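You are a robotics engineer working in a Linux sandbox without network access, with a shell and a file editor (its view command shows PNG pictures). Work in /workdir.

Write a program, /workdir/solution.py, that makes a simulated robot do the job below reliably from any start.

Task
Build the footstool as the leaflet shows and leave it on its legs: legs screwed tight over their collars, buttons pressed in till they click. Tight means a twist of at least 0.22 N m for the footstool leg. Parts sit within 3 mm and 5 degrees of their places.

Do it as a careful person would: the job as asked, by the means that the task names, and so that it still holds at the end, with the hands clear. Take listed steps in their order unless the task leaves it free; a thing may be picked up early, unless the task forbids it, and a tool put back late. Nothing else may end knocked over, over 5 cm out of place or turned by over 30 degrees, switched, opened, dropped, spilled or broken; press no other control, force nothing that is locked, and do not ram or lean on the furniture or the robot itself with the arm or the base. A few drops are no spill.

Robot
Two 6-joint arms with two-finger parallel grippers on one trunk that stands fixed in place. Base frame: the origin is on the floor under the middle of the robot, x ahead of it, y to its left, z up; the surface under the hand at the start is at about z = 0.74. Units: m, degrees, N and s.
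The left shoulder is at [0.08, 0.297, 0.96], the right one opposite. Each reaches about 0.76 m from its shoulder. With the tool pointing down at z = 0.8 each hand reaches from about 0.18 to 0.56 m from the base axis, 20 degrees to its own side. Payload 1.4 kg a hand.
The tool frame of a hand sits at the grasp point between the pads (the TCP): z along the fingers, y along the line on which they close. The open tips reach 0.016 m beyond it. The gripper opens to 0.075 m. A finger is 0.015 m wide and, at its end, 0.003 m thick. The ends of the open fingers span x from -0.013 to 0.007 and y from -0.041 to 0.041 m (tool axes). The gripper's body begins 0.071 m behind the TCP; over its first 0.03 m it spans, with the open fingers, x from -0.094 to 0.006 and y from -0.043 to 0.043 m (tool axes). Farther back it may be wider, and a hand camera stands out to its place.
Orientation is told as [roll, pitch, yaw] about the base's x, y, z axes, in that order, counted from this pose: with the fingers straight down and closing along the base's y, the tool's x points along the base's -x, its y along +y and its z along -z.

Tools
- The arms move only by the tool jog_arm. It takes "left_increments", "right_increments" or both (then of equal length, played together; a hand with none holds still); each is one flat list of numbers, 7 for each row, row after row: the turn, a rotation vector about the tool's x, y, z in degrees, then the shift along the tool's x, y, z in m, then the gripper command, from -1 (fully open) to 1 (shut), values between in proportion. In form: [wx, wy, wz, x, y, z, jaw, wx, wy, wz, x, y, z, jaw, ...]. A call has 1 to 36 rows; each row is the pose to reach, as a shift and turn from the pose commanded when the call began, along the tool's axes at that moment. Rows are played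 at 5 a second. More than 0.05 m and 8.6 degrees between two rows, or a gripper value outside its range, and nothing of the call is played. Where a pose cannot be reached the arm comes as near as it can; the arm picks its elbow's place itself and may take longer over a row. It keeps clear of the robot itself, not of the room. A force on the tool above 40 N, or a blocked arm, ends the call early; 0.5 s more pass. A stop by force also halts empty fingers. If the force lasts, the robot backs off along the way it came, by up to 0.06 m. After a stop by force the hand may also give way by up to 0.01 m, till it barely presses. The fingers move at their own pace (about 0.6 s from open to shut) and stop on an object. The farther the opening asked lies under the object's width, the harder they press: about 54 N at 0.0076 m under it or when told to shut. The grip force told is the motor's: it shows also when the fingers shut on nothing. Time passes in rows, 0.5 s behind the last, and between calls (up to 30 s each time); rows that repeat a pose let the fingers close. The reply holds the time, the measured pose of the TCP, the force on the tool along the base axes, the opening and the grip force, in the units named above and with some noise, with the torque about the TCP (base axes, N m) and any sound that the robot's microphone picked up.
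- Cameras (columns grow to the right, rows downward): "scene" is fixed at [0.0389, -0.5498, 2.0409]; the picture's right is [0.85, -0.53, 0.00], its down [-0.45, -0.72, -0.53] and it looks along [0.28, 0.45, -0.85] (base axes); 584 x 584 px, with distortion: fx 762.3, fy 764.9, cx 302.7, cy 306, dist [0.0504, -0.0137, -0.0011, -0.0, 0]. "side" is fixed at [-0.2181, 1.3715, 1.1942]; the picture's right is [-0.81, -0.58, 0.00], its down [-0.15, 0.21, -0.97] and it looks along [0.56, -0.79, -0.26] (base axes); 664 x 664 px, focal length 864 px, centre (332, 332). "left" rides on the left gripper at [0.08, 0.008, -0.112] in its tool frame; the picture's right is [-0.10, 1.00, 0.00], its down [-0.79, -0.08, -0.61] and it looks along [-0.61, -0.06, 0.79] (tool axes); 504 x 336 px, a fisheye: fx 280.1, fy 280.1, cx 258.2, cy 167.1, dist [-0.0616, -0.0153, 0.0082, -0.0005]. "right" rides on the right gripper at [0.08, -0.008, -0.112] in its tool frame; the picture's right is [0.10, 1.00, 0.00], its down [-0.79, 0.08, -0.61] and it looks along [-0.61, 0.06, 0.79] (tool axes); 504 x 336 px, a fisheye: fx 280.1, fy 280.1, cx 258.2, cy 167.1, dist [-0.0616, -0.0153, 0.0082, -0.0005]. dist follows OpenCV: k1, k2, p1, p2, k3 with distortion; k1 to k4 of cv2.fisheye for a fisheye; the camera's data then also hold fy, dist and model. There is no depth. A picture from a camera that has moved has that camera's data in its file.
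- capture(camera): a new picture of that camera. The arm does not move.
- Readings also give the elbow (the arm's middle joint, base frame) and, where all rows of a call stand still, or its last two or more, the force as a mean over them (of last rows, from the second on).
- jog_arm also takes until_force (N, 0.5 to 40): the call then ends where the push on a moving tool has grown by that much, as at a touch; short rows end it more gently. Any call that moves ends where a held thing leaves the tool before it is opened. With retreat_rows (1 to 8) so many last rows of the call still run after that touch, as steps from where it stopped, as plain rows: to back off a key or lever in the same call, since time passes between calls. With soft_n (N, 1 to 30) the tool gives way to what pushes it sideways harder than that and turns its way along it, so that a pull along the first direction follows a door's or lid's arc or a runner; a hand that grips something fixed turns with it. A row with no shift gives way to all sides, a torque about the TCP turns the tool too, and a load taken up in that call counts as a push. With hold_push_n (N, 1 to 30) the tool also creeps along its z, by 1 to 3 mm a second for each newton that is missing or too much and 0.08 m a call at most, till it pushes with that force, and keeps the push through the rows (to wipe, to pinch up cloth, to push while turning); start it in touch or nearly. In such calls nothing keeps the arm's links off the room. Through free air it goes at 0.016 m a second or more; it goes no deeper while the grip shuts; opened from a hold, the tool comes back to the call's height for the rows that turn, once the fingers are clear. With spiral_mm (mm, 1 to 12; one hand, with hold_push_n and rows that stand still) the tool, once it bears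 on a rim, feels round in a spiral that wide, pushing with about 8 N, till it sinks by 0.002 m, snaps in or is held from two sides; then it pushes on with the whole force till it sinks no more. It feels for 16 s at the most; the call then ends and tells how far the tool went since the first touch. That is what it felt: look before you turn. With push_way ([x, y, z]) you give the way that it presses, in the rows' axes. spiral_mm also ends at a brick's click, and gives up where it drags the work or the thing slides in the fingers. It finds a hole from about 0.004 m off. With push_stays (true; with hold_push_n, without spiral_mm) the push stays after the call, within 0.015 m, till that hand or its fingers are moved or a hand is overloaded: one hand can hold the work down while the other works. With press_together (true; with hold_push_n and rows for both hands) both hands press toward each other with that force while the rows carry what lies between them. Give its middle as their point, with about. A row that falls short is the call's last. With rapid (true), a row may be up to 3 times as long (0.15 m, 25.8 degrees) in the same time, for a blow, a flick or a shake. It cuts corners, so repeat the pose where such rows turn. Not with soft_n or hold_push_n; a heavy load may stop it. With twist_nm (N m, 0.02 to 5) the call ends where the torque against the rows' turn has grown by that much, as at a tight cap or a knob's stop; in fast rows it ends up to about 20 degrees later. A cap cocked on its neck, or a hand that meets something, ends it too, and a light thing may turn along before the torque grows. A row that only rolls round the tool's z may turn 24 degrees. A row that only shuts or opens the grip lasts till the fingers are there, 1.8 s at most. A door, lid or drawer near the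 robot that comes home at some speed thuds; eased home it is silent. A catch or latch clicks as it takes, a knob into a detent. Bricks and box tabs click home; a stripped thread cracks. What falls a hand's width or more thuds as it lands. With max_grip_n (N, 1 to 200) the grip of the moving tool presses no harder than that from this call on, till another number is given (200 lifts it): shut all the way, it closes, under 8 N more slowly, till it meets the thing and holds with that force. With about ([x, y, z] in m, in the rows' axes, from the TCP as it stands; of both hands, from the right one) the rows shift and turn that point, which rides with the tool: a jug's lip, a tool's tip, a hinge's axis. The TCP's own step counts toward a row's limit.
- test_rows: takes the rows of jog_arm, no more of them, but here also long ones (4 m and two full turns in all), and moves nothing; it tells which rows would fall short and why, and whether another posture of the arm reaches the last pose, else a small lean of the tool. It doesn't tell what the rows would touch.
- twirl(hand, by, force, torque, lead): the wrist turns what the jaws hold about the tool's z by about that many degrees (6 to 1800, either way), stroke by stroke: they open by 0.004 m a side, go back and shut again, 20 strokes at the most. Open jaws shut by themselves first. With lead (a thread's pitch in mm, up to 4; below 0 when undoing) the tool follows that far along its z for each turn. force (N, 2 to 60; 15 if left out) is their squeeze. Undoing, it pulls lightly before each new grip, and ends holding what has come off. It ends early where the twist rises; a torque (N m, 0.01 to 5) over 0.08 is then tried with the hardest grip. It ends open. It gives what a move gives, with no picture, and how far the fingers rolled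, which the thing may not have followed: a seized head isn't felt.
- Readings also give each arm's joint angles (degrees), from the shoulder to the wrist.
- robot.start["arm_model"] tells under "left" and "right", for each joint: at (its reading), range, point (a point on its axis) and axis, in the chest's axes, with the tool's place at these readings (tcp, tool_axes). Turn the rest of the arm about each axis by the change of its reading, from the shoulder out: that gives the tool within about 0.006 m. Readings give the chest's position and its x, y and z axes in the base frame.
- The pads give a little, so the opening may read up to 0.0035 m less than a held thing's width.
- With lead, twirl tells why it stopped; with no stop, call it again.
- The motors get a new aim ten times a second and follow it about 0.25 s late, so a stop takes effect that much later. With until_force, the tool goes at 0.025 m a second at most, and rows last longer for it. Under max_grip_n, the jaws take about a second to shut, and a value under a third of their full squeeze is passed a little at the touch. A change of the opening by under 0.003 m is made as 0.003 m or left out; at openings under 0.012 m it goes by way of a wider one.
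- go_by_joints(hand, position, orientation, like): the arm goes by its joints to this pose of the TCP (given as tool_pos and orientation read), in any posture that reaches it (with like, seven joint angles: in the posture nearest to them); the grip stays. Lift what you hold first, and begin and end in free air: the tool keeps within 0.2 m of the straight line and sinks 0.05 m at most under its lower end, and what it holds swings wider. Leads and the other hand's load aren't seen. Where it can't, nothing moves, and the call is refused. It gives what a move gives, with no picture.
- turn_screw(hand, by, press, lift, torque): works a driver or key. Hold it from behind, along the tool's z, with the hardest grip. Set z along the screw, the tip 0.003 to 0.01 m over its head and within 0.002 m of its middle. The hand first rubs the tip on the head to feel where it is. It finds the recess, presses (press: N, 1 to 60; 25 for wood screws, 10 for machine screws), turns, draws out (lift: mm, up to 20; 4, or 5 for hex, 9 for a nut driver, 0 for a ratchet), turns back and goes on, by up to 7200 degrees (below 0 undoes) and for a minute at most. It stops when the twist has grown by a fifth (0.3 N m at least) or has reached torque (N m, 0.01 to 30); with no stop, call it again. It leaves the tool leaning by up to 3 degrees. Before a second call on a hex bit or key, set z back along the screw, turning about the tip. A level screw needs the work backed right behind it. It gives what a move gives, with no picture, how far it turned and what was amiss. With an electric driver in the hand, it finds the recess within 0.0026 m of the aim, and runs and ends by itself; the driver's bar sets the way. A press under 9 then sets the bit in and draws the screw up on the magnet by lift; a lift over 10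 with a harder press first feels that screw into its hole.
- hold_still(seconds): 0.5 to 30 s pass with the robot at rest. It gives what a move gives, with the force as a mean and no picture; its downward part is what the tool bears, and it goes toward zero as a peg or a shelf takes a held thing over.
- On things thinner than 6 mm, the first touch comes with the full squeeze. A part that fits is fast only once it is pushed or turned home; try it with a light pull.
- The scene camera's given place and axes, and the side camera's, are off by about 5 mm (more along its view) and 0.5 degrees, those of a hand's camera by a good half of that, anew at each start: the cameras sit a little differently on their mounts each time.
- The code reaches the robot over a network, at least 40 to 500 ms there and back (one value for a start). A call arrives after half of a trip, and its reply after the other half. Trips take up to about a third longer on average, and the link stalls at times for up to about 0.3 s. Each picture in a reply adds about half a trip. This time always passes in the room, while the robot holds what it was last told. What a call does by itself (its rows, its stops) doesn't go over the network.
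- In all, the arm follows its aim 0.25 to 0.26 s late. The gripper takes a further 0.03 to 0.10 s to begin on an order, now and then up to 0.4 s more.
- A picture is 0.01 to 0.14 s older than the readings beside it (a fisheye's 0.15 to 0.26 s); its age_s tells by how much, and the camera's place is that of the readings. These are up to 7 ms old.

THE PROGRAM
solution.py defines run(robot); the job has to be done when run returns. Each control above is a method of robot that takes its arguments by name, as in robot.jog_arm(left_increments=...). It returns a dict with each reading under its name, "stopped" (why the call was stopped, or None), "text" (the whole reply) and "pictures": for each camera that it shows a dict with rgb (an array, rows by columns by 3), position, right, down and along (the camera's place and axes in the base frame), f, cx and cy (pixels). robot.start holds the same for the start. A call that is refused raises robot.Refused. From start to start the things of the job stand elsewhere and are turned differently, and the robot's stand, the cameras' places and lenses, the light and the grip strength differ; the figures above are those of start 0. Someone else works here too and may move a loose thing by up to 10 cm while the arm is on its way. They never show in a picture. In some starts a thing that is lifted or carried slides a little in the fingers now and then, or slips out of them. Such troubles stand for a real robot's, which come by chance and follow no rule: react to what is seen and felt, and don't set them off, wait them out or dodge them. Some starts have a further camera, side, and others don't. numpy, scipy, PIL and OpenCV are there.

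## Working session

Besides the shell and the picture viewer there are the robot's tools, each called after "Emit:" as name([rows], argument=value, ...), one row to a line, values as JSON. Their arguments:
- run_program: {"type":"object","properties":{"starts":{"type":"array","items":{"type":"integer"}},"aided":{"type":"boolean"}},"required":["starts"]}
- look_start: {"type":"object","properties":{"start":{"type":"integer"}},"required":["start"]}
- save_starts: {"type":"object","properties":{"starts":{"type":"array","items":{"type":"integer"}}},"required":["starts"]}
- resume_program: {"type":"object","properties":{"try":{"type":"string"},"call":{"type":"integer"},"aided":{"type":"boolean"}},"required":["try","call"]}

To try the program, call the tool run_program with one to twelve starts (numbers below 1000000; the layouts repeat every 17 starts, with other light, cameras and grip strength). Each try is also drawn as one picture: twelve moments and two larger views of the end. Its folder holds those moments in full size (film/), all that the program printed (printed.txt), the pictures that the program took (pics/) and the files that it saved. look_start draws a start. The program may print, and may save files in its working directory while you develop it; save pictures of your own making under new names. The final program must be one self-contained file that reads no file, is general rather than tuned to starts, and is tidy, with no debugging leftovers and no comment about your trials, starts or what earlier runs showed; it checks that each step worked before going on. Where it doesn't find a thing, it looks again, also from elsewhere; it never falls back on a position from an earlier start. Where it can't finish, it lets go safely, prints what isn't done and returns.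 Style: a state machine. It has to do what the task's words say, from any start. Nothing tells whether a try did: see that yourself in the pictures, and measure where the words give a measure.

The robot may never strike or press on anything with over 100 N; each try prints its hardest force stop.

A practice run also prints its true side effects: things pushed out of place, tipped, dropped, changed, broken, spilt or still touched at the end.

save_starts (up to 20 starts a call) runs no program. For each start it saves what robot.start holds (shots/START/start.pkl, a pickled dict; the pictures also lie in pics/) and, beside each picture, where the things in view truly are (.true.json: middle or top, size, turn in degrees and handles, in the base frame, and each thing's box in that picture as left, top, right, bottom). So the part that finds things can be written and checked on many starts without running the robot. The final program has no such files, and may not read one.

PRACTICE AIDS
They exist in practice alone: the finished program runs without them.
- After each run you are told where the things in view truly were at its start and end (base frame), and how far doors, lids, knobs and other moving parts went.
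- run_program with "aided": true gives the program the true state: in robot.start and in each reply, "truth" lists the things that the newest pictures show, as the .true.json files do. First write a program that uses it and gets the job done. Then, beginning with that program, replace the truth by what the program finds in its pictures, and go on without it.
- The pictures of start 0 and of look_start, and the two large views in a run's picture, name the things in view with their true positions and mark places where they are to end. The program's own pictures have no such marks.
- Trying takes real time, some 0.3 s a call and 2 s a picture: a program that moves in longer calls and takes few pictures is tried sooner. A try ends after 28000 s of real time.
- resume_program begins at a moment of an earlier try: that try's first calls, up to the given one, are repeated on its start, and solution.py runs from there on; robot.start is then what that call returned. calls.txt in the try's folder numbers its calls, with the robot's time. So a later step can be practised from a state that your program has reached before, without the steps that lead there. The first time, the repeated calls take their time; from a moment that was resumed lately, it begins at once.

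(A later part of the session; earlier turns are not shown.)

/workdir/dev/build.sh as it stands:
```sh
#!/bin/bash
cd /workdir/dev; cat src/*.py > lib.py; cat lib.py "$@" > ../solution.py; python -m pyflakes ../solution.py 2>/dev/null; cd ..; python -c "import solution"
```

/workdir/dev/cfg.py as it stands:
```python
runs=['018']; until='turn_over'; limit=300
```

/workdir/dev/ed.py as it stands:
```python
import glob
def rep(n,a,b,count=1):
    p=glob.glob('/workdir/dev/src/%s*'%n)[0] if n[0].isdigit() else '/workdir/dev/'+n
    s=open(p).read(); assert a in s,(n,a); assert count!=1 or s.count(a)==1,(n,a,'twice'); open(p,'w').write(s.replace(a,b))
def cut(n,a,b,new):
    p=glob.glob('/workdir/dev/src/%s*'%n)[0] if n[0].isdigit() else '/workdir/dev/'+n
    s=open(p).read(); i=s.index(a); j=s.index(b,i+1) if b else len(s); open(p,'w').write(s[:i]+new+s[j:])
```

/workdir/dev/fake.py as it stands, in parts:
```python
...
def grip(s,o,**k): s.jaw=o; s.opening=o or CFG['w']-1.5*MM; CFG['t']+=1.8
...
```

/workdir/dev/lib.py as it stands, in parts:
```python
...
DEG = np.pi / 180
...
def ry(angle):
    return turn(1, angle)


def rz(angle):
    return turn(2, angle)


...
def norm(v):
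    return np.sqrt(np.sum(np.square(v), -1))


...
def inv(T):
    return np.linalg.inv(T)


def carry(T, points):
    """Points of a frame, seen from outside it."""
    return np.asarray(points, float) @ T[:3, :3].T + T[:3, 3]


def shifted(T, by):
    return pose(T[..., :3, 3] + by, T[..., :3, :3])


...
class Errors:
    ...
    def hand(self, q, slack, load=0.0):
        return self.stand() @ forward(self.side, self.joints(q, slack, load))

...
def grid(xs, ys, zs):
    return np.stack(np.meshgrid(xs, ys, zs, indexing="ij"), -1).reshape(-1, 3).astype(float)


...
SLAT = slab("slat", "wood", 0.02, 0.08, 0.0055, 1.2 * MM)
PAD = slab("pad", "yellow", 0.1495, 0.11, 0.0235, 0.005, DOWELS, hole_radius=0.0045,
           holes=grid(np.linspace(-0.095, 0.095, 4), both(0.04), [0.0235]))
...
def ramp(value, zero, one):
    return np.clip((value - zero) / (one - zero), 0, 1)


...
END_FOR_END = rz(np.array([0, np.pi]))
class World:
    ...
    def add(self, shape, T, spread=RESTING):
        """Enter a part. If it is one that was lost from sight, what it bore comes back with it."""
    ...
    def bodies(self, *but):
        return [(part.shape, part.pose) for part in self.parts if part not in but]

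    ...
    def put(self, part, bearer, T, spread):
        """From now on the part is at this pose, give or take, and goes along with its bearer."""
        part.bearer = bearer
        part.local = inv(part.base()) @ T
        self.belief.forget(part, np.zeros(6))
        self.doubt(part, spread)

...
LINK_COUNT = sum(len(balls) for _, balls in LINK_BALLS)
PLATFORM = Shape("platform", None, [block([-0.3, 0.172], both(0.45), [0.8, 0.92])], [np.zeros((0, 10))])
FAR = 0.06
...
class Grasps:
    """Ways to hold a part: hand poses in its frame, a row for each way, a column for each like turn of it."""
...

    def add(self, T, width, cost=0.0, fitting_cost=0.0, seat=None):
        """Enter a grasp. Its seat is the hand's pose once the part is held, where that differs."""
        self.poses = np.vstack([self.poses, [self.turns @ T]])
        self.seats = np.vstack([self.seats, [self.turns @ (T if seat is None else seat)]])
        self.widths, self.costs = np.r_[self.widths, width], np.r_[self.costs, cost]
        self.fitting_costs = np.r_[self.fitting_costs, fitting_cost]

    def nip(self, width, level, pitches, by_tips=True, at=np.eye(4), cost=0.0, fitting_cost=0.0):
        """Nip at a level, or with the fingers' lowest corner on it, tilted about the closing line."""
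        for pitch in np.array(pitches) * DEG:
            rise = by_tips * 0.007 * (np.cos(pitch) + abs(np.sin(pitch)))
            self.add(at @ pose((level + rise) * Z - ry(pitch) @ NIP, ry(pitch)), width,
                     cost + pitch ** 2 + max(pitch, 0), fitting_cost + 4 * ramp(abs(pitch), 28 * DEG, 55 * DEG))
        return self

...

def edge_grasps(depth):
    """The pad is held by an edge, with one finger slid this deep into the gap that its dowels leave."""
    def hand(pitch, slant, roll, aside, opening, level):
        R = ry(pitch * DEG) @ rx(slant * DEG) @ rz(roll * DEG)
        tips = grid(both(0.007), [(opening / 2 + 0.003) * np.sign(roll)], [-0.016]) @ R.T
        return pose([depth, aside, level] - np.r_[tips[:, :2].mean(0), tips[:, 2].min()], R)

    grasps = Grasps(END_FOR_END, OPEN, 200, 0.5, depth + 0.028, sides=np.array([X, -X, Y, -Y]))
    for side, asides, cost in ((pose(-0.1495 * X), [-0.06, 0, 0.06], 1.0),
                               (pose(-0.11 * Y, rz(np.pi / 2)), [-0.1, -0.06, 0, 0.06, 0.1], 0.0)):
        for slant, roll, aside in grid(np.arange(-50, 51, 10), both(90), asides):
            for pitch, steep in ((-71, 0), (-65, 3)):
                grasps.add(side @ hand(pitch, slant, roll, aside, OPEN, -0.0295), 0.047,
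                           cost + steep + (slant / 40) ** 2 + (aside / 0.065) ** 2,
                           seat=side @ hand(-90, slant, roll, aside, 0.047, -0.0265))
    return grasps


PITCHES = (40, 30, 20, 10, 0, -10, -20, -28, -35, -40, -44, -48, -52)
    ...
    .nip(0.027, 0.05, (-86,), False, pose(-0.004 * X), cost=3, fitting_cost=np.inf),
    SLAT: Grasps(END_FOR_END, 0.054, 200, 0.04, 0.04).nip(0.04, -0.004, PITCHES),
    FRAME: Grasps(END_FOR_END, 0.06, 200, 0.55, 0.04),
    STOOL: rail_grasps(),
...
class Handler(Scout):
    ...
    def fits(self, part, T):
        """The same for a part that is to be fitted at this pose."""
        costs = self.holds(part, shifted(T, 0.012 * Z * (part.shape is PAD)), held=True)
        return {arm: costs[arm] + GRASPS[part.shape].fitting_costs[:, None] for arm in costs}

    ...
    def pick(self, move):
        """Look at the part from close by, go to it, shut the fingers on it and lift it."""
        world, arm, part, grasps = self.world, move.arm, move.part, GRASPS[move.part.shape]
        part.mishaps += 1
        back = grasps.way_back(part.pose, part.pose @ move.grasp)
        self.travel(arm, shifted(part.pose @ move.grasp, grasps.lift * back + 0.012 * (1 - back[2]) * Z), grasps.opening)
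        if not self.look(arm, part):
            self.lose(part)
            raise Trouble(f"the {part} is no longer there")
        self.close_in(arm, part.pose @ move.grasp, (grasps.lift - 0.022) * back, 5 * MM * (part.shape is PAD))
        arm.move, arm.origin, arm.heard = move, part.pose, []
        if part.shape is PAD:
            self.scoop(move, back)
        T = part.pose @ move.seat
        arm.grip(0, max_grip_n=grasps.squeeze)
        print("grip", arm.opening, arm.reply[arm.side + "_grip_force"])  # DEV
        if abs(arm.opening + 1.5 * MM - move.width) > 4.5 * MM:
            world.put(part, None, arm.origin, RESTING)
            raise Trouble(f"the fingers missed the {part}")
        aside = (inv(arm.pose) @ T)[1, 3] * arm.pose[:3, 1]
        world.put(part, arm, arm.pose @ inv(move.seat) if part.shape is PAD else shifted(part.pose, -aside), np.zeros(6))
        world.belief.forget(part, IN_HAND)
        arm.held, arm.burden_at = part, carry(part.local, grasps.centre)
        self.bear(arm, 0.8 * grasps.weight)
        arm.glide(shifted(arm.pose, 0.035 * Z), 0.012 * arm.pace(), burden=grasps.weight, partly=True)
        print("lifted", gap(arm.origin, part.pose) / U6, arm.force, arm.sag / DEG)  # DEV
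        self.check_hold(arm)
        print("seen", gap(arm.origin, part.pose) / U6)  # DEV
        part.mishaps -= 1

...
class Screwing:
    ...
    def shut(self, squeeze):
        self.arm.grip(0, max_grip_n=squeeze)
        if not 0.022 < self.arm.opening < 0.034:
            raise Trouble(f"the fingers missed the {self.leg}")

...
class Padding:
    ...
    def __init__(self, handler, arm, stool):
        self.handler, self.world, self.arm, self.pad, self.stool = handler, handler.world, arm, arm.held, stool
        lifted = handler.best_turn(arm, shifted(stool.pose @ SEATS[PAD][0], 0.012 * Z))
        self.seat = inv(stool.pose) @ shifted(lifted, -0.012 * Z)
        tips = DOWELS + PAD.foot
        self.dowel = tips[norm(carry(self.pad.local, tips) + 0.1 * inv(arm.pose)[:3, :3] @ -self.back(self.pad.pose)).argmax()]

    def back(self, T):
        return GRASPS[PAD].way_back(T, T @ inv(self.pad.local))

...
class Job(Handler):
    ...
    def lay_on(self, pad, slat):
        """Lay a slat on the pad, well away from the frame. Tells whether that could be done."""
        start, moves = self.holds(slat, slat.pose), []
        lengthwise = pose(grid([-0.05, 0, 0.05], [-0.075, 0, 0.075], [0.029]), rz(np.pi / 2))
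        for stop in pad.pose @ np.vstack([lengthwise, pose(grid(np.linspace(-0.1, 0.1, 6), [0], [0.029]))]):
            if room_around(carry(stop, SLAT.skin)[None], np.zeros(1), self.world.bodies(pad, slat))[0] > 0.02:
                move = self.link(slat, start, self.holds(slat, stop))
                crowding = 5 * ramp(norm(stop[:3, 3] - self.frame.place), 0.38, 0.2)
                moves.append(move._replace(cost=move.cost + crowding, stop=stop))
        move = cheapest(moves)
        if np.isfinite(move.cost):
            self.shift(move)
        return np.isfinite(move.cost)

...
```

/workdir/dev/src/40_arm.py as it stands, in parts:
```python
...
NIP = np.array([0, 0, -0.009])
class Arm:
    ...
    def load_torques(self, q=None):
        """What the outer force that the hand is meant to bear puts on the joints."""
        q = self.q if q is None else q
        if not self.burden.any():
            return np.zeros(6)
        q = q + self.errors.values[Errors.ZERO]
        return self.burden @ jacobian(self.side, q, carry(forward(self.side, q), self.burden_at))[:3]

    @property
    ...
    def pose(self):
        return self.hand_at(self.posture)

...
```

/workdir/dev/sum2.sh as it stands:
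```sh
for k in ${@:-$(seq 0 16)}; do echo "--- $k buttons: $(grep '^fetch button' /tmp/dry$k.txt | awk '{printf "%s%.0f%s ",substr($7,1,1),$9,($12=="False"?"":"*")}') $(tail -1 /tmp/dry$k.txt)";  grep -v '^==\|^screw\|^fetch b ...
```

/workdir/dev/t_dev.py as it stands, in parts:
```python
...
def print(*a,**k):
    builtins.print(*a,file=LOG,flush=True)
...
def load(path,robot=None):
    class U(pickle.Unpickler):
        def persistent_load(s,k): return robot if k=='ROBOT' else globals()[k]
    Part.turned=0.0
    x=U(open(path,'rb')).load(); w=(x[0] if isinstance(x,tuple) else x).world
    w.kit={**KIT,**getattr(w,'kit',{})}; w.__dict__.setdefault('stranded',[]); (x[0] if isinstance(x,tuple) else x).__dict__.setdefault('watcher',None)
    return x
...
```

```bash
cd /workdir/dev; python - <<'E'
from ed import *
rep('50','[0.8, 0.92]','[0.8, 0.9]')
rep('60','''    SLAT: Grasps(END_FOR_END, 0.054, 200, 0.04, 0.04).nip(0.04, -0.004, PITCHES),
''','''    SLAT: slat_grasps(),
''')
rep('60','''def edge_grasps(depth):''','''def slat_grasps():
    """A slat is held across its width. Fingers that come askew turn it straight as they shut."""
    grasps = Grasps(END_FOR_END, 0.07, 200, 0.04, 0.04)
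    for along, skew, _ in grid([-0.06, -0.03, 0, 0.03, 0.06], [-32, 0, 32], [0]):
        grasps.nip(0.04, -0.004, PITCHES, at=pose(along * Y, rz(np.pi / 2)), skew=skew * DEG,
                   cost=(along / 0.04) ** 2 + (skew / 20) ** 2)
    return grasps


def edge_grasps(depth):''')
cut('60','    def nip(self','        return self\n','''    def nip(self, width, level, pitches, by_tips=True, at=np.eye(4), skew=0.0, cost=0.0, fitting_cost=0.0):
        """Nip at a level, or with the fingers' lowest corner on it, tilted about the closing line."""
        for pitch in np.array(pitches) * DEG:
            rise = by_tips * 0.007 * (np.cos(pitch) + abs(np.sin(pitch)))
            T = pose((level + rise) * Z - ry(pitch) @ NIP, ry(pitch))
            self.add(at @ pose(R=rz(skew)) @ T, at @ T, width, cost + pitch ** 2 + max(pitch, 0),
                     fitting_cost + 4 * ramp(abs(pitch), 28 * DEG, 55 * DEG))
''')
rep('60','''    def add(self, T, width, cost=0.0, fitting_cost=0.0, seat=None):
        """Enter a grasp. Its seat is the hand's pose once the part is held, where that differs."""''','''    def add(self, T, seat, width, cost, fitting_cost=0.0):
        """Enter a grasp: the hand's pose as it comes, and its seat once the fingers are shut."""''')
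rep('60','(T if seat is None else seat)','seat')
rep('60','''OPEN, -0.0295), 0.047,
                           cost + steep + (slant / 40) ** 2 + (aside / 0.065) ** 2,
                           seat=side @ hand(-90, slant, roll, aside, 0.047, -0.0265))''','''OPEN, -0.0295),
                           side @ hand(-90, slant, roll, aside, 0.047, -0.0265), 0.047,
                           cost + steep + (slant / 40) ** 2 + (aside / 0.065) ** 2)''')
rep('60','0.012 * Z * (part.shape is PAD)','0.024 * Z * (part.shape is PAD)')
rep('75','0.012 * Z))\n        self.seat = inv(stool.pose) @ shifted(lifted, -0.012 * Z)','0.024 * Z))\n        self.seat = inv(stool.pose) @ shifted(lifted, -0.024 * Z)')
rep('75','tips[norm(carry(self.pad.local, tips) + 0.1 * inv(arm.pose)[:3, :3] @ -self.back(self.pad.pose)).argmax()]','tips[(carry(self.pad.pose, tips) @ self.back(self.pad.pose)).argmin()]')
rep('60','''        T = part.pose @ move.seat
        arm.grip(0''','''        arm.grip(0''')
rep('60','''        aside = (inv(arm.pose) @ T)[1, 3] * arm.pose[:3, 1]
        world.put(part, arm, arm.pose @ inv(move.seat) if part.shape is PAD else shifted(part.pose, -aside), np.zeros(6))
''','''        if np.allclose(move.grasp, move.seat):
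            T = shifted(part.pose, -(inv(arm.pose) @ part.pose @ move.grasp)[1, 3] * arm.pose[:3, 1])
        else:
            T = arm.pose @ inv(move.seat)
        world.put(part, arm, T, np.zeros(6))
''')
rep('90','self.world.bodies(pad, slat))[0] > 0.02','self.world.bodies(pad, slat))[0] > 0.03')
E
./build.sh t_dev.py; time python fake.py; bash sum2.sh
```

```text
--- 0 buttons:  == end cpu 21 t 889
 left 3.3 pitch 149 [0.54 0.4  0.84] -173; left 9.0 pitch 32 [0.44 0.33 0.89] 112;turn_over: the left arm cannot reach [0.53 0.39 0.97];turn_over: the left arm cannot reach [0.53 0.41 0.97];
--- 1 buttons:  == end cpu 24 t 951
 right 1.5 pitch 142 [0.42 0.19 0.84] -142; left 7.1 pitch 17 [0.42 0.23 0.89] 90;rest 6.82300434189629 [0.   0.31 0.42 6.09];slat left 0.4 pitch 20;slat left 0.3 pitch 20;pad: no hand can bring the pad to its place;
--- 2 buttons:  == end cpu 2 t 115
clear_bench: as it sits in the hand, the slat cannot be brought to [0.46 0.72 0.8 ];clear_bench: as it sits in the hand, the slat cannot be brought to [0.36 0.41 0.75];
--- 3 buttons:  == end cpu 35 t 954
 right 0.8 pitch 149 [0.44 0.07 0.84] -173; left 9.8 pitch 32 [0.39 0.14 0.89] 0;rest 8.927095787226113 [0.1  0.41 3.53 4.88];slat left 0.5 pitch 20;slat right 6.5 pitch 30 [ 0.53 -0.15  0.75];slat right 1.2 pitch 28;pad left 4.9 pitch 76;pad: the left arm cannot reach [0.33 0.58 0.85];pad: the left arm cannot reach [0.33 0.58 0.86];
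--- 4 buttons:  == end cpu 30 t 939
 right 0.9 pitch 149 [0.42 0.11 0.84] -173; left 7.0 pitch 26 [0.42 0.16 0.89] 82;rest 6.529315903385091 [0.   0.27 0.36 5.9 ];slat left 0.3 pitch 20;pad: no hand can bring the pad to its place;
--- 5 buttons:  == end cpu 46 t 995
 right 1.2 pitch 142 [0.42 0.11 0.84] -173; left 6.5 pitch 26 [0.46 0.19 0.89] 98;rest 5.893539611454913 [0.21 0.4  0.58 4.71];slat left 0.8 pitch 10;slat left 0.3 pitch 20;pad right 4.7 pitch 71;pad: the right arm finds no free way;pad right 5.7 pitch 71;pad: the right arm finds no free way;
--- 6 buttons:  == end cpu 33 t 960
 right 0.7 pitch 149 [0.42 0.02 0.84] 180; left 7.5 pitch 26 [0.39 0.02 0.89] 82;rest 7.059234105241626 [0.11 0.43 0.43 6.09];slat left 0.5 pitch 28;slat left 0.3 pitch 20;pad left 6.1 pitch 76;pad: the left arm cannot reach [0.4  0.51 0.87];
--- 7 buttons:  == end cpu 26 t 1126
 right 1.6 pitch 136 [0.44 0.19 0.84] -135; left 6.7 pitch 17 [0.49 0.21 0.89] 120;rest 5.988598769242636 [0.59 0.56 0.71 4.14];slat left 0.8 pitch 28;slat left 0.4 pitch 20;pad left 4.1 pitch 71;pad: the left arm cannot reach [0.31 0.55 0.88];
--- 8 buttons:  == end cpu 29 t 1055
shift leg right 0.8 pitch 40 [ 0.34 -0.03  0.8 ] -0; right 1.1 pitch 142 [0.49 0.11 0.84] -165; left 7.9 pitch 26 [0.44 0.16 0.89] 98;rest 7.359875250486772 [0.12 0.37 0.32 6.54];slat left 0.4 pitch 20;slat left 0.3 pitch 20;pad: no hand can bring the pad to its place;
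--- 9 buttons:  == end cpu 119 t 1408
 right 1.5 pitch 142 [0.42 0.19 0.84] -142; left 7.6 pitch 17 [0.42 0.21 0.89] 135;rest 7.040382040176238 [0.11 0.83 0.45 5.65];slat left 0.5 pitch 20;slat left 0.8 pitch 20;pad left 5.7 pitch 76;pad: the left arm finds no free way;pad left 7.1 pitch 74;pad: the left arm finds no free way;
--- 10 buttons:  == end cpu 32 t 1014
 right 1.5 pitch 136 [0.46 0.16 0.84] -165; left 9.9 pitch 26 [0.42 0.23 0.89] 112;rest 9.466616830779088 [0.   0.35 1.78 7.34];slat left 0.4 pitch 20;slat left 1.8 pitch 28;pad: no hand can bring the pad to its place;
--- 11 buttons:  == end cpu 41 t 850
 right 1.6 pitch 136 [0.56 0.02 0.84] -173; left 23.4 pitch 20 [0.42 0.19 0.89] 7;rest 22.713695419550113 [0.07 9.88 9.88 2.87];slats: no hand can bring the slat to its place;
--- 12 buttons:  == end cpu 120 t 1413
 right 1.3 pitch 136 [0.46 0.14 0.84] -142; left 6.1 pitch 17 [0.44 0.19 0.89] 142;rest 5.306848362203771 [0.24 0.6  0.72 3.74];slat left 0.9 pitch 28;slat left 0.5 pitch 20;pad left 3.7 pitch 76;pad: the left arm finds no free way;pad left 5.0 pitch 76;pad: the left arm finds no free way;
--- 13 buttons:  == end cpu 44 t 784
 right 1.2 pitch 142 [0.42 0.11 0.84] -173; left 27.1 pitch 26 [0.42 0.16 0.89] 105;rest 26.57357818916963 [0.06 9.69 9.69 7.13];slats: no hand can bring the slat to its place;
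--- 14 buttons:  == end cpu 100 t 1504
 right 1.2 pitch 142 [0.44 0.14 0.84] -165; left 6.8 pitch 26 [0.39 0.09 0.89] 112;rest 6.158409871308123 [0.18 0.7  2.52 2.76];slat left 0.8 pitch 28;slat left 2.7 pitch 35;pad left 2.8 pitch 74;pad: the left arm finds no free way;pad left 3.8 pitch 74;pad: the left arm finds no free way;
--- 15 buttons: l2 l2 r4* l1 l1 r3 r2* l1 r2* l0 r2* l0  == end cpu 67 t 1450
 right 1.3 pitch 142 [0.49 0.14 0.84] -158; left 5.6 pitch 26 [0.51 0.19 0.89] 90;rest 4.64327411960832 [0.9  0.53 0.6  2.6 ];slat left 0.6 pitch 28;pad right 2.6 pitch 71;pad: the right arm finds no free way;pad right 3.5 pitch 71;pad: the right arm finds no free way;pad right 4.4 pitch 74;
--- 16 buttons:  == end cpu 23 t 933
 right 2.3 pitch 136 [0.44 0.26 0.84] -158; left 6.8 pitch 26 [0.44 0.28 0.89] 112;rest 6.27182104334311 [0.01 0.35 0.46 5.45];slat left 0.5 pitch 20;slat left 0.3 pitch 20;pad: no hand can bring the pad to its place;
real	7m3.287s
user	13m3.945s
sys	0m6.424s
```

```bash
cd /workdir/dev; cat > tmp.py <<'E'
import pickle,numpy as np,cv2,glob
V=[]
for f in glob.glob('/workdir/shots/*/start.pkl'):
    s=pickle.load(open(f,'rb'))
    for c in ('scene','side'):
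        p=s['pictures'].get(c)
        if p is None: continue
        g=cv2.GaussianBlur(np.log(np.float32(p['rgb'][...,:3]).mean(2)+8),(0,0),1.5); g=np.minimum(np.hypot(cv2.Sobel(g,-1,1,0),cv2.Sobel(g,-1,0,1)),.6)
        V.append((cv2.GaussianBlur(g,(0,0),3),np.array([p['right'],p['down'],p['along']]),np.array([[p['f'],0,p['cx']],[0,p.get('fy',p['f']),p['cy']],[0,0,1.]]),np.array(p.get('dist',[0]*5),float),np.array(p['position'])))
def sc(P):
    t=0
    for g,R,K,d,o in V:
        u=cv2.projectPoints((P-o)@R.T,np.zeros(3),np.zeros(3),K,d)[0]
        t+=cv2.remap(g,np.float32(u),None,1).mean()
    return t
print(len(V))
xs=np.arange(.13,.19,.005); zs=np.arange(.79,.92,.01)
print('    ',(xs*1000).round())
for z in zs: print('%.2f'%z,np.array([sc(np.linspace([x,-.38,z],[x,.38,z],60)) for x in xs]).round(1))
E
python tmp.py
```

```text
50
     [130. 135. 140. 145. 150. 155. 160. 165. 170. 175. 180. 185.]
0.79 [ 7.8  7.6  7.5  7.6  8.1  8.7  9.4 10.1 10.2  9.9  9.8  9.9]
0.80 [ 7.8  7.6  7.4  7.5  7.7  8.2  9.  10.1 10.8 10.7 10.6 10.4]
0.81 [ 7.9  7.6  7.6  7.6  7.6  7.8  8.5  9.7 10.8 11.5 11.4 11. ]
0.82 [ 7.6  7.6  7.7  7.8  7.7  7.7  8.2  9.4 10.7 11.8 12.  11.7]
0.83 [ 7.4  7.3  7.5  7.7  7.9  8.   8.4  9.6 11.  12.  12.1 12.1]
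0.84 [ 7.   7.   7.1  7.4  7.7  8.2  9.1 10.5 11.9 12.2 12.  11.8]
0.85 [ 6.7  6.6  6.8  7.1  7.5  8.4 10.3 12.4 13.  12.2 11.2 11. ]
0.86 [ 6.7  6.6  6.7  7.   7.8  9.4 11.7 13.3 13.1 11.7 10.6 10.5]
0.87 [ 6.9  6.8  7.1  7.8  8.9 10.3 11.9 12.6 12.3 11.5 10.8 10.6]
0.88 [ 7.3  7.6  8.1  8.8  9.6 10.5 11.5 11.8 11.5 11.1 10.9 10.8]
0.89 [ 8.1  8.4  8.9  9.4 10.  10.6 11.1 11.1 10.9 10.8 10.6 10.4]
0.90 [ 8.6  8.8  9.3  9.8 10.2 10.5 10.7 10.6 10.5 10.4 10.2 10. ]
0.91 [ 8.9  9.2  9.5  9.8 10.1 10.3 10.6 10.3 10.2 10.   9.8  9.6]
```

```bash
cd /workdir/dev; wc -l src/*.py; cat cfg.py; cat build.sh; nproc; free -g | head -2
```

```text
   261 src/00_head.py
   259 src/05_parts.py
   154 src/10_view.py
   199 src/20_belief.py
   144 src/25_trace.py
   143 src/30_world.py
   183 src/35_search.py
   197 src/40_arm.py
   142 src/50_plan.py
   148 src/55_scout.py
   420 src/60_handle.py
   112 src/65_screw.py
   125 src/70_turn.py
    79 src/75_pad.py
   229 src/90_job.py
  2795 total
runs=['018']; until='turn_over'; limit=300
#!/bin/bash
cd /workdir/dev; cat src/*.py > lib.py; cat lib.py "$@" > ../solution.py; python -m pyflakes ../solution.py 2>/dev/null; cd ..; python -c "import solution"
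2
               total        used        free      shared  buff/cache   available
Mem:               3           0           3           0           0           3
```

```bash
cd /workdir/dev; cat src/60_handle.py
```

```text
# ---------------------------------------------------------------- taking hold and letting go

class Grasps:
    """Ways to hold a part: hand poses in its frame, a row for each way, a column for each like turn of it."""

    def __init__(self, turns, opening, squeeze, mass, lift, centre=np.zeros(3), sides=None):
        self.turns, self.opening, self.squeeze = pose(R=turns), opening, squeeze
        self.weight, self.lift, self.centre, self.sides = -9.81 * mass * Z, lift, centre, sides
        self.poses = self.seats = np.zeros((0, len(turns), 4, 4))
        self.widths = self.costs = self.fitting_costs = np.zeros(0)

    def add(self, T, seat, width, cost, fitting_cost=0.0):
        """Enter a grasp: the hand's pose as it comes, and its seat once the fingers are shut."""
        self.poses = np.vstack([self.poses, [self.turns @ T]])
        self.seats = np.vstack([self.seats, [self.turns @ seat]])
        self.widths, self.costs = np.r_[self.widths, width], np.r_[self.costs, cost]
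        self.fitting_costs = np.r_[self.fitting_costs, fitting_cost]

    def nip(self, width, level, pitches, by_tips=True, at=np.eye(4), skew=0.0, cost=0.0, fitting_cost=0.0):
        """Nip at a level, or with the fingers' lowest corner on it, tilted about the closing line."""
        for pitch in np.array(pitches) * DEG:
            rise = by_tips * 0.007 * (np.cos(pitch) + abs(np.sin(pitch)))
            T = pose((level + rise) * Z - ry(pitch) @ NIP, ry(pitch))
            self.add(at @ pose(R=rz(skew)) @ T, at @ T, width, cost + pitch ** 2 + max(pitch, 0),
                     fitting_cost + 4 * ramp(abs(pitch), 28 * DEG, 55 * DEG))
        return self

    def way_back(self, T, hands):
        """Hands come at a part at this pose from above, or else from the side of it that they lie on."""
        if self.sides is None:
            return Z
        sides = self.sides @ T[:3, :3].T
        return sides[(hands[..., :3, 2] @ sides.T).argmax(-1)]

    def cramped(self, space, T, hands):
        """A cost for hand poses near the joints' limits or other things on the way there; infinite if barred."""
        arm, flat = space.arm, hands.reshape(-1, 4, 4)
        stages = [shifted(flat, 4 * MM * Z + off * self.way_back(T, flat)) for off in (0, self.lift - 4 * MM)]
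        costs = stiff(arm, stages[0]) + np.maximum(stiff(arm, stages[1]), stiff(arm, shifted(flat, 0.035 * Z)))
        costs += 20 * flat[:, 2, 1] ** 2 * (self.sides is None)
        for stage in stages:
            some = np.isfinite(costs)
            room = space.room(arm.reach(stage[some]), self.opening, load=False)
            costs[some] += np.where(room > 1.5 * MM, 4 * ramp(room, 5 * MM, 0), np.inf)
        return costs.reshape(hands.shape[:-2])


def rail_grasps():
    """The stool is held across a long rail: from its top, or from below by a hand that leans out between the legs."""
    grasps = Grasps(END_FOR_END, 0.06, 200, 1.0, 0.045, -0.028 * Z, np.array([Z, -Z]))
    for R in END_FOR_END:
        grasps.nip(0.04, -0.016, (20, 0, -20, -35, -45), at=pose(0.08 * Y, R))
        grasps.nip(0.045, -0.016, (0, -20, -28, -35, -42), at=pose(0.08 * Y, rx(-17 * DEG) @ R))
        for pitch, aside in ((10, -0.025), (0, -0.01), (-10, 0), (-20, -0.02), (-30, -0.02), (-38, -0.02)):
            grasps.nip(0.045, 0.002, [pitch], at=pose(0.08 * Y, rx(204 * DEG) @ R) @ pose(aside * X))
    return grasps


def slat_grasps():
    """A slat is held across its width. Fingers that come askew turn it straight as they shut."""
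    grasps = Grasps(END_FOR_END, 0.07, 200, 0.04, 0.04)
    for along, skew, _ in grid([-0.06, -0.03, 0, 0.03, 0.06], [-32, 0, 32], [0]):
        grasps.nip(0.04, -0.004, PITCHES, at=pose(along * Y, rz(np.pi / 2)), skew=skew * DEG,
                   cost=(along / 0.04) ** 2 + (skew / 20) ** 2)
    return grasps


def edge_grasps(depth):
    """The pad is held by an edge, with one finger slid this deep into the gap that its dowels leave."""
    def hand(pitch, slant, roll, aside, opening, level):
        R = ry(pitch * DEG) @ rx(slant * DEG) @ rz(roll * DEG)
        tips = grid(both(0.007), [(opening / 2 + 0.003) * np.sign(roll)], [-0.016]) @ R.T
        return pose([depth, aside, level] - np.r_[tips[:, :2].mean(0), tips[:, 2].min()], R)

    grasps = Grasps(END_FOR_END, OPEN, 200, 0.5, depth + 0.028, sides=np.array([X, -X, Y, -Y]))
    for side, asides, cost in ((pose(-0.1495 * X), [-0.06, 0, 0.06], 1.0),
                               (pose(-0.11 * Y, rz(np.pi / 2)), [-0.1, -0.06, 0, 0.06, 0.1], 0.0)):
        for slant, roll, aside in grid(np.arange(-50, 51, 10), both(90), asides):
            for pitch, steep in ((-71, 0), (-65, 3)):
                grasps.add(side @ hand(pitch, slant, roll, aside, OPEN, -0.0295),
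                           side @ hand(-90, slant, roll, aside, 0.047, -0.0265), 0.047,
                           cost + steep + (slant / 40) ** 2 + (aside / 0.065) ** 2)
    return grasps


PITCHES = (40, 30, 20, 10, 0, -10, -20, -28, -35, -40, -44, -48, -52)
GRASPS = {
    COLLAR: Grasps(ALL_ROUND, 0.056, 30, 0.05, 0.035).nip(0.042, -0.0027, PITCHES),
    BUTTON: Grasps(ALL_ROUND, 0.04, 25, 0.005, 0.035).nip(0.026, -0.005, PITCHES + (-56,)),
    LEG: Grasps(ALL_ROUND, 0.047, 200, 0.07, 0.05).nip(0.032, 0.003, PITCHES, False)
    .nip(0.028, 0.04, (0, -20, -40, -52, -60, -68, -75), False, cost=0.3, fitting_cost=np.inf)
    .nip(0.027, 0.05, (-80, -86), False, cost=1, fitting_cost=np.inf)
    .nip(0.027, 0.05, (-86,), False, pose(-0.004 * X), cost=3, fitting_cost=np.inf),
    SLAT: slat_grasps(),
    FRAME: Grasps(END_FOR_END, 0.06, 200, 0.55, 0.04),
    STOOL: rail_grasps(),
    PAD: edge_grasps(0.021)}
for end in END_FOR_END:
    GRASPS[FRAME].nip(0.04, -0.0105, PITCHES, at=pose(0.08 * Y, rx(np.pi) @ end))
IN_HAND = np.r_[1.5 * MM, 0.7 * MM, 1.5 * MM, 1.2 * DEG, 3 * DEG, 1.2 * DEG]
RELAY_COST = 1.5


def tipped(T, side):
    """The pose of a pad that lay at T and is raised at one side, so that the opposite edge bears on the table."""
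    heel = T[:3, 3] - side * (PAD.corners @ T[:3, :3].T @ side).max() - 0.0235 * Z
    return pose(heel - DOWEL_LENGTH * Z, rot(14 * DEG * cross(side, Z))) @ shifted(T, -heel)


class Move(NamedTuple):
    """A part is taken by a hand with a grasp; if it has to be passed on, it is put down at a stop."""
    cost: float
    part: Part = None
    arm: Arm = None
    grasp: np.ndarray = None
    seat: np.ndarray = None
    width: float = None
    stop: np.ndarray = None


def least(costs):
    return min(grasps.min() for grasps in costs.values())


def cheapest(moves):
    return min(moves, key=lambda move: move.cost, default=Move(np.inf))


class Handler(Scout):
    """Picks parts up, passes them from hand to hand by way of the table, and puts them in place."""

    def holds(self, part, T, among=None, but=(), held=False):
        """For each arm, the cost of each grasp of the part, were it at this pose; infinite where among is."""
        grasps, costs = GRASPS[part.shape], {}
        for arm in self.arms:
            space = Space(self.world, arm, [part, *but] + self.world.of(SLAT) * (part.shape is PAD), alone=True)
            space.bodies += [(part.shape, shifted(T, 4 * MM * Z))] * (part.shape in (FRAME, STOOL))
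            rows = np.isfinite(grasps.costs if among is None else among[arm].min(1))
            costs[arm] = np.full(grasps.poses.shape[:2], np.inf)
            hands = T @ (grasps.seats if held else grasps.poses)[rows]
            costs[arm][rows] = grasps.costs[rows, None] / 2 + grasps.cramped(space, T, hands)
        return costs

    def fits(self, part, T):
        """The same for a part that is to be fitted at this pose."""
        costs = self.holds(part, shifted(T, 0.024 * Z * (part.shape is PAD)), held=True)
        return {arm: costs[arm] + GRASPS[part.shape].fitting_costs[:, None] for arm in costs}

    def link(self, part, start, end):
        """The best move between two poses, given the costs of the grasps at each."""
        moves, grasps = [], GRASPS[part.shape]
        for arm in self.arms:
            costs = start[arm] + end[arm].min(1)[:, None]
            costs = costs + part.mishaps * self.dice.uniform(0.5, 1.5, costs.shape)
            best = np.unravel_index(costs.argmin(), costs.shape)
            moves.append(Move(costs[best], part, arm, grasps.poses[best], grasps.seats[best], grasps.widths[best[0]]))
        return cheapest(moves)

    def free_spots(self, part, arms, shunned=()):
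        """Poses in which the part could stand on the table, the roomiest and handiest for these arms first."""
        world = self.world
        spots = CHART[::5, ::5].reshape(-1, 3) + 0.008 * Z
        spots = spots[world.table.distance(spots) < -0.035]
        size = norm(part.shape.corners[:, :2]).max()
        costs = 0.5 * norm(spots - part.place) + ramp(world.table.distance(spots), -0.09, -0.035)
        for shape, T in [*world.bodies(part), *world.fixtures, *shunned]:
            height = carry(T, shape.corners)[:, 2].max() - TABLE
            room = prism(carry(T, shape.corners), 0, 2).distance(spots) - size
            costs += np.where(room > 0.016, 1.5 * ramp(room, 0.045 + 0.4 * min(height, 0.15), 0.01), np.inf)
        for arm in arms:
            out = norm((spots - ROOT[arm.side])[:, :2])
            costs += np.where(out < 0.67, 3 * ramp(out, 0.42, 0.67) ** 2 + 2 * ramp(out, 0.28, 0.18), np.inf)
        for _ in range(30):
            if not np.isfinite(costs.min()):
                return
            spot = spots[costs.argmin()]
            costs[norm(spots - spot) < 0.04] = np.inf
            yield pose([*spot[:2], TABLE - part.shape.corners[:, 2].min()], rz(heading(part.pose)))

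    def plan(self, part, goal):
        """The next move that takes the part toward a pose, directly if that can be done."""
        start, end = self.holds(part, part.pose), self.fits(part, goal)
        moves = [self.link(part, start, end)]
        giver, taker = (min(self.arms, key=lambda arm: costs[arm].min()) for costs in (start, end))
        if moves[0].cost > start[giver].min() + end[taker].min() + RELAY_COST + 1 + part.mishaps:
            for stop in self.free_spots(part, {giver, taker}):
                between = self.holds(part, stop)
                first, second = self.link(part, start, between), self.link(part, between, end)
                if np.isfinite(first.cost + second.cost):
                    moves.append(first._replace(cost=first.cost + second.cost + RELAY_COST, stop=stop))
                if len(moves) > 3:
                    break
        return cheapest(moves)

    def fetch(self, parts, goal):
        """Get one of these parts into a hand that can take it to the goal. Gives that arm."""
        for _ in range(6):
            parts = sorted(parts, key=lambda part: norm(part.place - goal[:3, 3]) + 0.2 * part.mishaps)
            move = Move(np.inf)
            for part in parts:
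                move = cheapest([move, self.plan(part, goal)])
                if move.cost < 7:
                    break
            if move.cost > 7 and self.make_room(move.part or parts[0]):
                continue
            if not np.isfinite(move.cost):
                break
            print("fetch", move.part, move.arm.side, "cost %.1f" % move.cost, "pitch %.0f" % (lean(move.grasp) / DEG), move.stop is not None and move.stop[:3, 3])  # DEV
            self.pick(move)
            if move.stop is None:
                return move.arm
            self.put_down(move.arm, move.stop)
            parts = [move.part]
        raise Trouble(f"no hand can bring the {parts[0]} to its place")

    def shift(self, move):
        print("shift", move.part, move.arm.side, "cost %.1f" % move.cost, "pitch %.0f" % (lean(move.grasp) / DEG), move.stop[:3, 3], "%.0f" % (heading(move.stop) / DEG))  # DEV
        self.pick(move)
        self.put_down(move.arm, move.stop)

    def make_room(self, part):
        """Move a loose neighbour away if it badly hinders the best grasp of a part. Tells whether it did."""
        small = [other for other in self.world.parts
                 if other is not part and other.bearer is None and other.shape.radius < 0.1]
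        free = self.holds(part, part.pose, but=small)
        if not least(free) + 2.5 < least(self.holds(part, part.pose)) + part.mishaps:
            return False
        move = self.link(part, free, free)
        middles, radii = arm_balls(move.arm, move.arm.reach(part.pose @ move.grasp)[None], OPEN)
        rooms = {other: room_around(middles, radii, [(other.shape, other.pose)])[0] for other in small}
        shunned = [obstacle(prism(middles[0, :-LINK_COUNT], 0, 1))]
        return any(rooms[other] < 0.015 and self.put_aside(other, shunned) for other in sorted(small, key=rooms.get))

    def put_aside(self, part, shunned):
        """Move a part to a free spot outside the shunned bodies. Tells whether that could be done."""
        start = self.holds(part, part.pose)
        arm = min(self.arms, key=lambda arm: start[arm].min())
        if np.isfinite(start[arm].min()):
            for stop in self.free_spots(part, [arm], shunned):
                move = self.link(part, start, self.holds(part, stop))
                if np.isfinite(move.cost):
                    self.shift(move._replace(stop=stop))
                    return True
        return False

    def pick(self, move):
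        """Look at the part from close by, go to it, shut the fingers on it and lift it."""
        world, arm, part, grasps = self.world, move.arm, move.part, GRASPS[move.part.shape]
        part.mishaps += 1
        back = grasps.way_back(part.pose, part.pose @ move.grasp)
        self.travel(arm, shifted(part.pose @ move.grasp, grasps.lift * back + 0.012 * (1 - back[2]) * Z), grasps.opening)
        if not self.look(arm, part):
            self.lose(part)
            raise Trouble(f"the {part} is no longer there")
        self.close_in(arm, part.pose @ move.grasp, (grasps.lift - 0.022) * back, 5 * MM * (part.shape is PAD))
        arm.move, arm.origin, arm.heard = move, part.pose, []
        if part.shape is PAD:
            self.scoop(move, back)
        arm.grip(0, max_grip_n=grasps.squeeze)
        print("grip", arm.opening, arm.reply[arm.side + "_grip_force"])  # DEV
        if abs(arm.opening + 1.5 * MM - move.width) > 4.5 * MM:
            world.put(part, None, arm.origin, RESTING)
            raise Trouble(f"the fingers missed the {part}")
        if np.allclose(move.grasp, move.seat):
            T = shifted(part.pose, -(inv(arm.pose) @ part.pose @ move.grasp)[1, 3] * arm.pose[:3, 1])
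        else:
            T = arm.pose @ inv(move.seat)
        world.put(part, arm, T, np.zeros(6))
        world.belief.forget(part, IN_HAND)
        arm.held, arm.burden_at = part, carry(part.local, grasps.centre)
        self.bear(arm, 0.8 * grasps.weight)
        arm.glide(shifted(arm.pose, 0.035 * Z), 0.012 * arm.pace(), burden=grasps.weight, partly=True)
        print("lifted", gap(arm.origin, part.pose) / U6, arm.force, arm.sag / DEG)  # DEV
        self.check_hold(arm)
        print("seen", gap(arm.origin, part.pose) / U6)  # DEV
        part.mishaps -= 1

    def bear(self, arm, burden):
        """Take up a weight or give it up, little by little, without moving."""
        rows = int(norm(burden - arm.burden) / 1.5)
        if rows:
            arm.follow([arm.posture] * rows, burden=burden, free=False, rest=0)

    def scoop(self, move, back):
        """With one finger under the pad's edge, tip the pad until it lies flat on that finger."""
        move.arm.burden_at = NIP
        move.part.local = tipped(move.part.pose, back)
        T = shifted(move.part.pose @ move.seat, -0.014 * Z - 0.008 * back)
        move.arm.glide(T, 0.006, burden=0.45 * GRASPS[PAD].weight, free=False, partly=True)

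    def close_in(self, arm, T, off, bearing):
        """Take the open fingers to a grasp, taking aim once more this far short of it. They may bear on the table."""
        arm.glide(shifted(T, off))
        if off[2]:
            arm.nudge(NIP, carry(T, NIP), 1.5 * MM)
        else:
            arm.settle(shifted(T, off), 1.5 * MM)
        if bearing:
            self.lower(arm, bearing)
        arm.glide(shifted(arm.pose, arm.miss(T) @ unit(off) * unit(off) - bearing * Z), 0.008, free=False)
        if norm(arm.miss(T) @ T[:3, :3] * [1, 0.5, 1]) > 2 * MM:
            arm.glide(shifted(T, -bearing * Z), free=False)
        print("grasp miss", arm.miss(T) / MM)  # DEV

    def check_hold(self, arm, *bearer):
        """See how the part sits in the fingers, where it may have slid, and that its bearer-to-be is there."""
        part, world = arm.held, self.world
        for _ in range(2):
            self.look(arm, part, *bearer)
            if part in self.view.missed:
                swung = arm.pose @ pose(NIP, ry(np.array([0, -14, 14, -30, 30]) * DEG)) @ shifted(part.local, -NIP)
                sunk = np.arange(0, min(0.045, part.shape.radius), 0.008)
                world.find_again(self.view, part, np.vstack([shifted(swung, -by * Z) for by in sunk]), 3 * SLID)
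                print("slid", part in self.view.seen, part.local[:3, 3] / MM, lean(part.pose) / DEG)  # DEV
            if part not in self.view.missed and all(self.view.seen & {one, *world.family(one)} for one in bearer):
                return
        raise Trouble(f"the {part} or its place is not seen as expected")

    def best_turn(self, arm, T):
        """Of the poses in which the held part looks as at this one, the one that the hand reaches best."""
        part, grasps = arm.held, GRASPS[arm.held.shape]
        hands = T @ grasps.turns @ inv(part.local)
        costs = grasps.cramped(Space(self.world, arm, alone=True), T, hands)
        costs += 0.1 * np.nan_to_num(np.abs(arm.reach(hands) - arm.posture)[:, 5])
        if not np.isfinite(costs.min()):
            raise Trouble(f"as it sits in the hand, the {part} cannot be brought to {np.round(T[:3, 3], 3)}")
        return T @ grasps.turns[costs.argmin()]

    def put_down(self, arm, T):
        """Stand the held part on the table."""
        if arm.held.shape is PAD:
            return self.lay_pad(arm, T)
        part, T = arm.held, self.best_turn(arm, T)
        self.travel(arm, shifted(T, 0.03 * Z) @ inv(part.local))
        if self.look(arm, part):
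            arm.glide(shifted(T, (0.008 + 0.04 * part.shape.radius) * Z) @ inv(part.local), 0.012 * arm.pace(), partly=True)
        height = np.inf
        while 1.5 * MM < part.place[2] - T[2, 3] < height - 2.5 * MM:
            height = part.place[2] - T[2, 3]
            self.lower(arm, min(height + MM, 0.012))
        print("put down", gap(T, part.pose) / U6, arm.force)  # DEV
        self.release(arm, None, moved(T, gap(T, part.pose) * [1, 1, 0, 0, 0, 1]), RESTING)

    def lay_pad(self, arm, T):
        """Lay the pad on the table by the motions that picked it up, in reverse."""
        pad, grasps = arm.held, GRASPS[PAD]
        lies = T @ grasps.turns
        T = lies[grasps.cramped(Space(self.world, arm, alone=True), T, lies @ arm.move.grasp).argmin()]
        back = grasps.way_back(T, T @ arm.move.grasp)
        self.travel(arm, shifted(tipped(T, back), 0.03 * Z) @ inv(pad.local))
        self.lower(arm, 0.035)
        self.bear(arm, 0.45 * grasps.weight)
        arm.grip(OPEN)
        arm.held = None
        self.world.put(pad, None, T, RESTING * [2, 2, 2, 1, 1, 1])
        arm.glide(T @ arm.move.grasp, 0.006, burden=np.zeros(3), free=False, partly=True)
        arm.glide(shifted(T @ arm.move.grasp, grasps.lift * back), free=False, partly=True)

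    def hover(self, arm, bearer, seat, height):
        """Bring the held part's lowest point exactly over its seat, going by what the camera shows."""
        part = arm.held
        T = shifted(bearer.pose @ seat, height * Z) @ inv(part.local)
        arm.glide(T, 0.006)
        arm.settle(T, point=carry(part.local, part.shape.foot))
        self.check_hold(arm, bearer)
        print("in hand", part.local[:3, 3] / MM, "lean %.1f" % (lean(part.pose) / DEG))  # DEV
        arm.nudge(carry(part.local, part.shape.foot), carry(bearer.pose @ seat, part.shape.foot))

    def lower(self, arm, by):
        arm.glide(shifted(arm.pose, -by * Z), 0.003, free=False, partly=True)

    def feel_in(self, arm, T, rim):
        """Bear lightly on the rim and rub across the hole till the part sinks. Tells whether it has."""
        part = arm.held
        goal = carry(T, part.shape.foot) + (rim - 6 * MM) * Z
        self.lower(arm, carry(part.pose, part.shape.foot)[2] - goal[2])
        beyond, last = 0.0, np.zeros(3)
        for strokes_left in range(7)[::-1]:
            way = goal - carry(part.pose, part.shape.foot)
            print("  feel", -way / MM, arm.force)  # DEV
            beyond = min(beyond + 2.5 * MM, 0.011) if norm(way - last) < 1.5 * MM else 5 * MM
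            if way[2] > -2.5 * MM or norm(way[:2]) > 0.012 or not strokes_left:
                return way[2] > -2.5 * MM and norm(way[:2]) < 5 * MM
            ahead, last = unit((way + self.dice.normal(0, 0.4 * MM, 3)) * [1, 1, 0]), way
            stroke = np.arange(0, norm(way[:2]) + beyond, 1.5 * MM)[:, None] * ahead + way * Z
            arm.follow(arm.reach(shifted(arm.pose, stroke)), free=False)

    def insert(self, arm, bearer, seat, rim, rest=0.0):
        """Lower the held part past a rim this high over its seat, down to where it comes to rest."""
        part = arm.held
        seat = inv(bearer.pose) @ self.best_turn(arm, bearer.pose @ seat)
        self.travel(arm, shifted(bearer.pose @ seat, (rim + 0.02) * Z) @ inv(part.local))
        self.check_hold(arm, bearer)
        for _ in range(4):
            self.hover(arm, bearer, seat, rim + 3.5 * MM)
            sunk = self.feel_in(arm, bearer.pose @ seat, rim)
            self.world.doubt(bearer.bearer or bearer, 0.5 * NUDGED)
            if sunk:
                self.lower(arm, part.place[2] - (bearer.pose @ seat)[2, 3] - rest)
                print("lowered", gap(bearer.pose @ seat, part.pose) / U6, arm.force)  # DEV
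                if part.place[2] - (bearer.pose @ seat)[2, 3] < rim - 4.5 * MM:
                    return shifted(bearer.pose @ seat, rest * Z)
            self.world.doubt(part, SLID)
            arm.glide(shifted(arm.pose, 0.01 * Z))
        raise Trouble(f"the {part} does not go in")

    def release(self, arm, bearer, T, spread):
        """Open the fingers and draw them off; the part stays at this pose, give or take."""
        self.bear(arm, np.zeros(3))
        arm.follow([arm.posture], burden=np.zeros(3), free=False, rest=0)
        part, arm.held = arm.held, None
        self.world.put(part, bearer, T, spread)
        arm.grip(arm.opening + 0.014)
        self.rise(arm, GRASPS[part.shape].lift)
        if not self.look(arm, part) or bearer and norm((part.place - T[:3, 3])[:2]) > 3.5 * MM:
            self.lose(part)
            raise Trouble(f"the {part} did not stay where it was put")
        print("released", gap(T, part.pose) / U6)  # DEV
```

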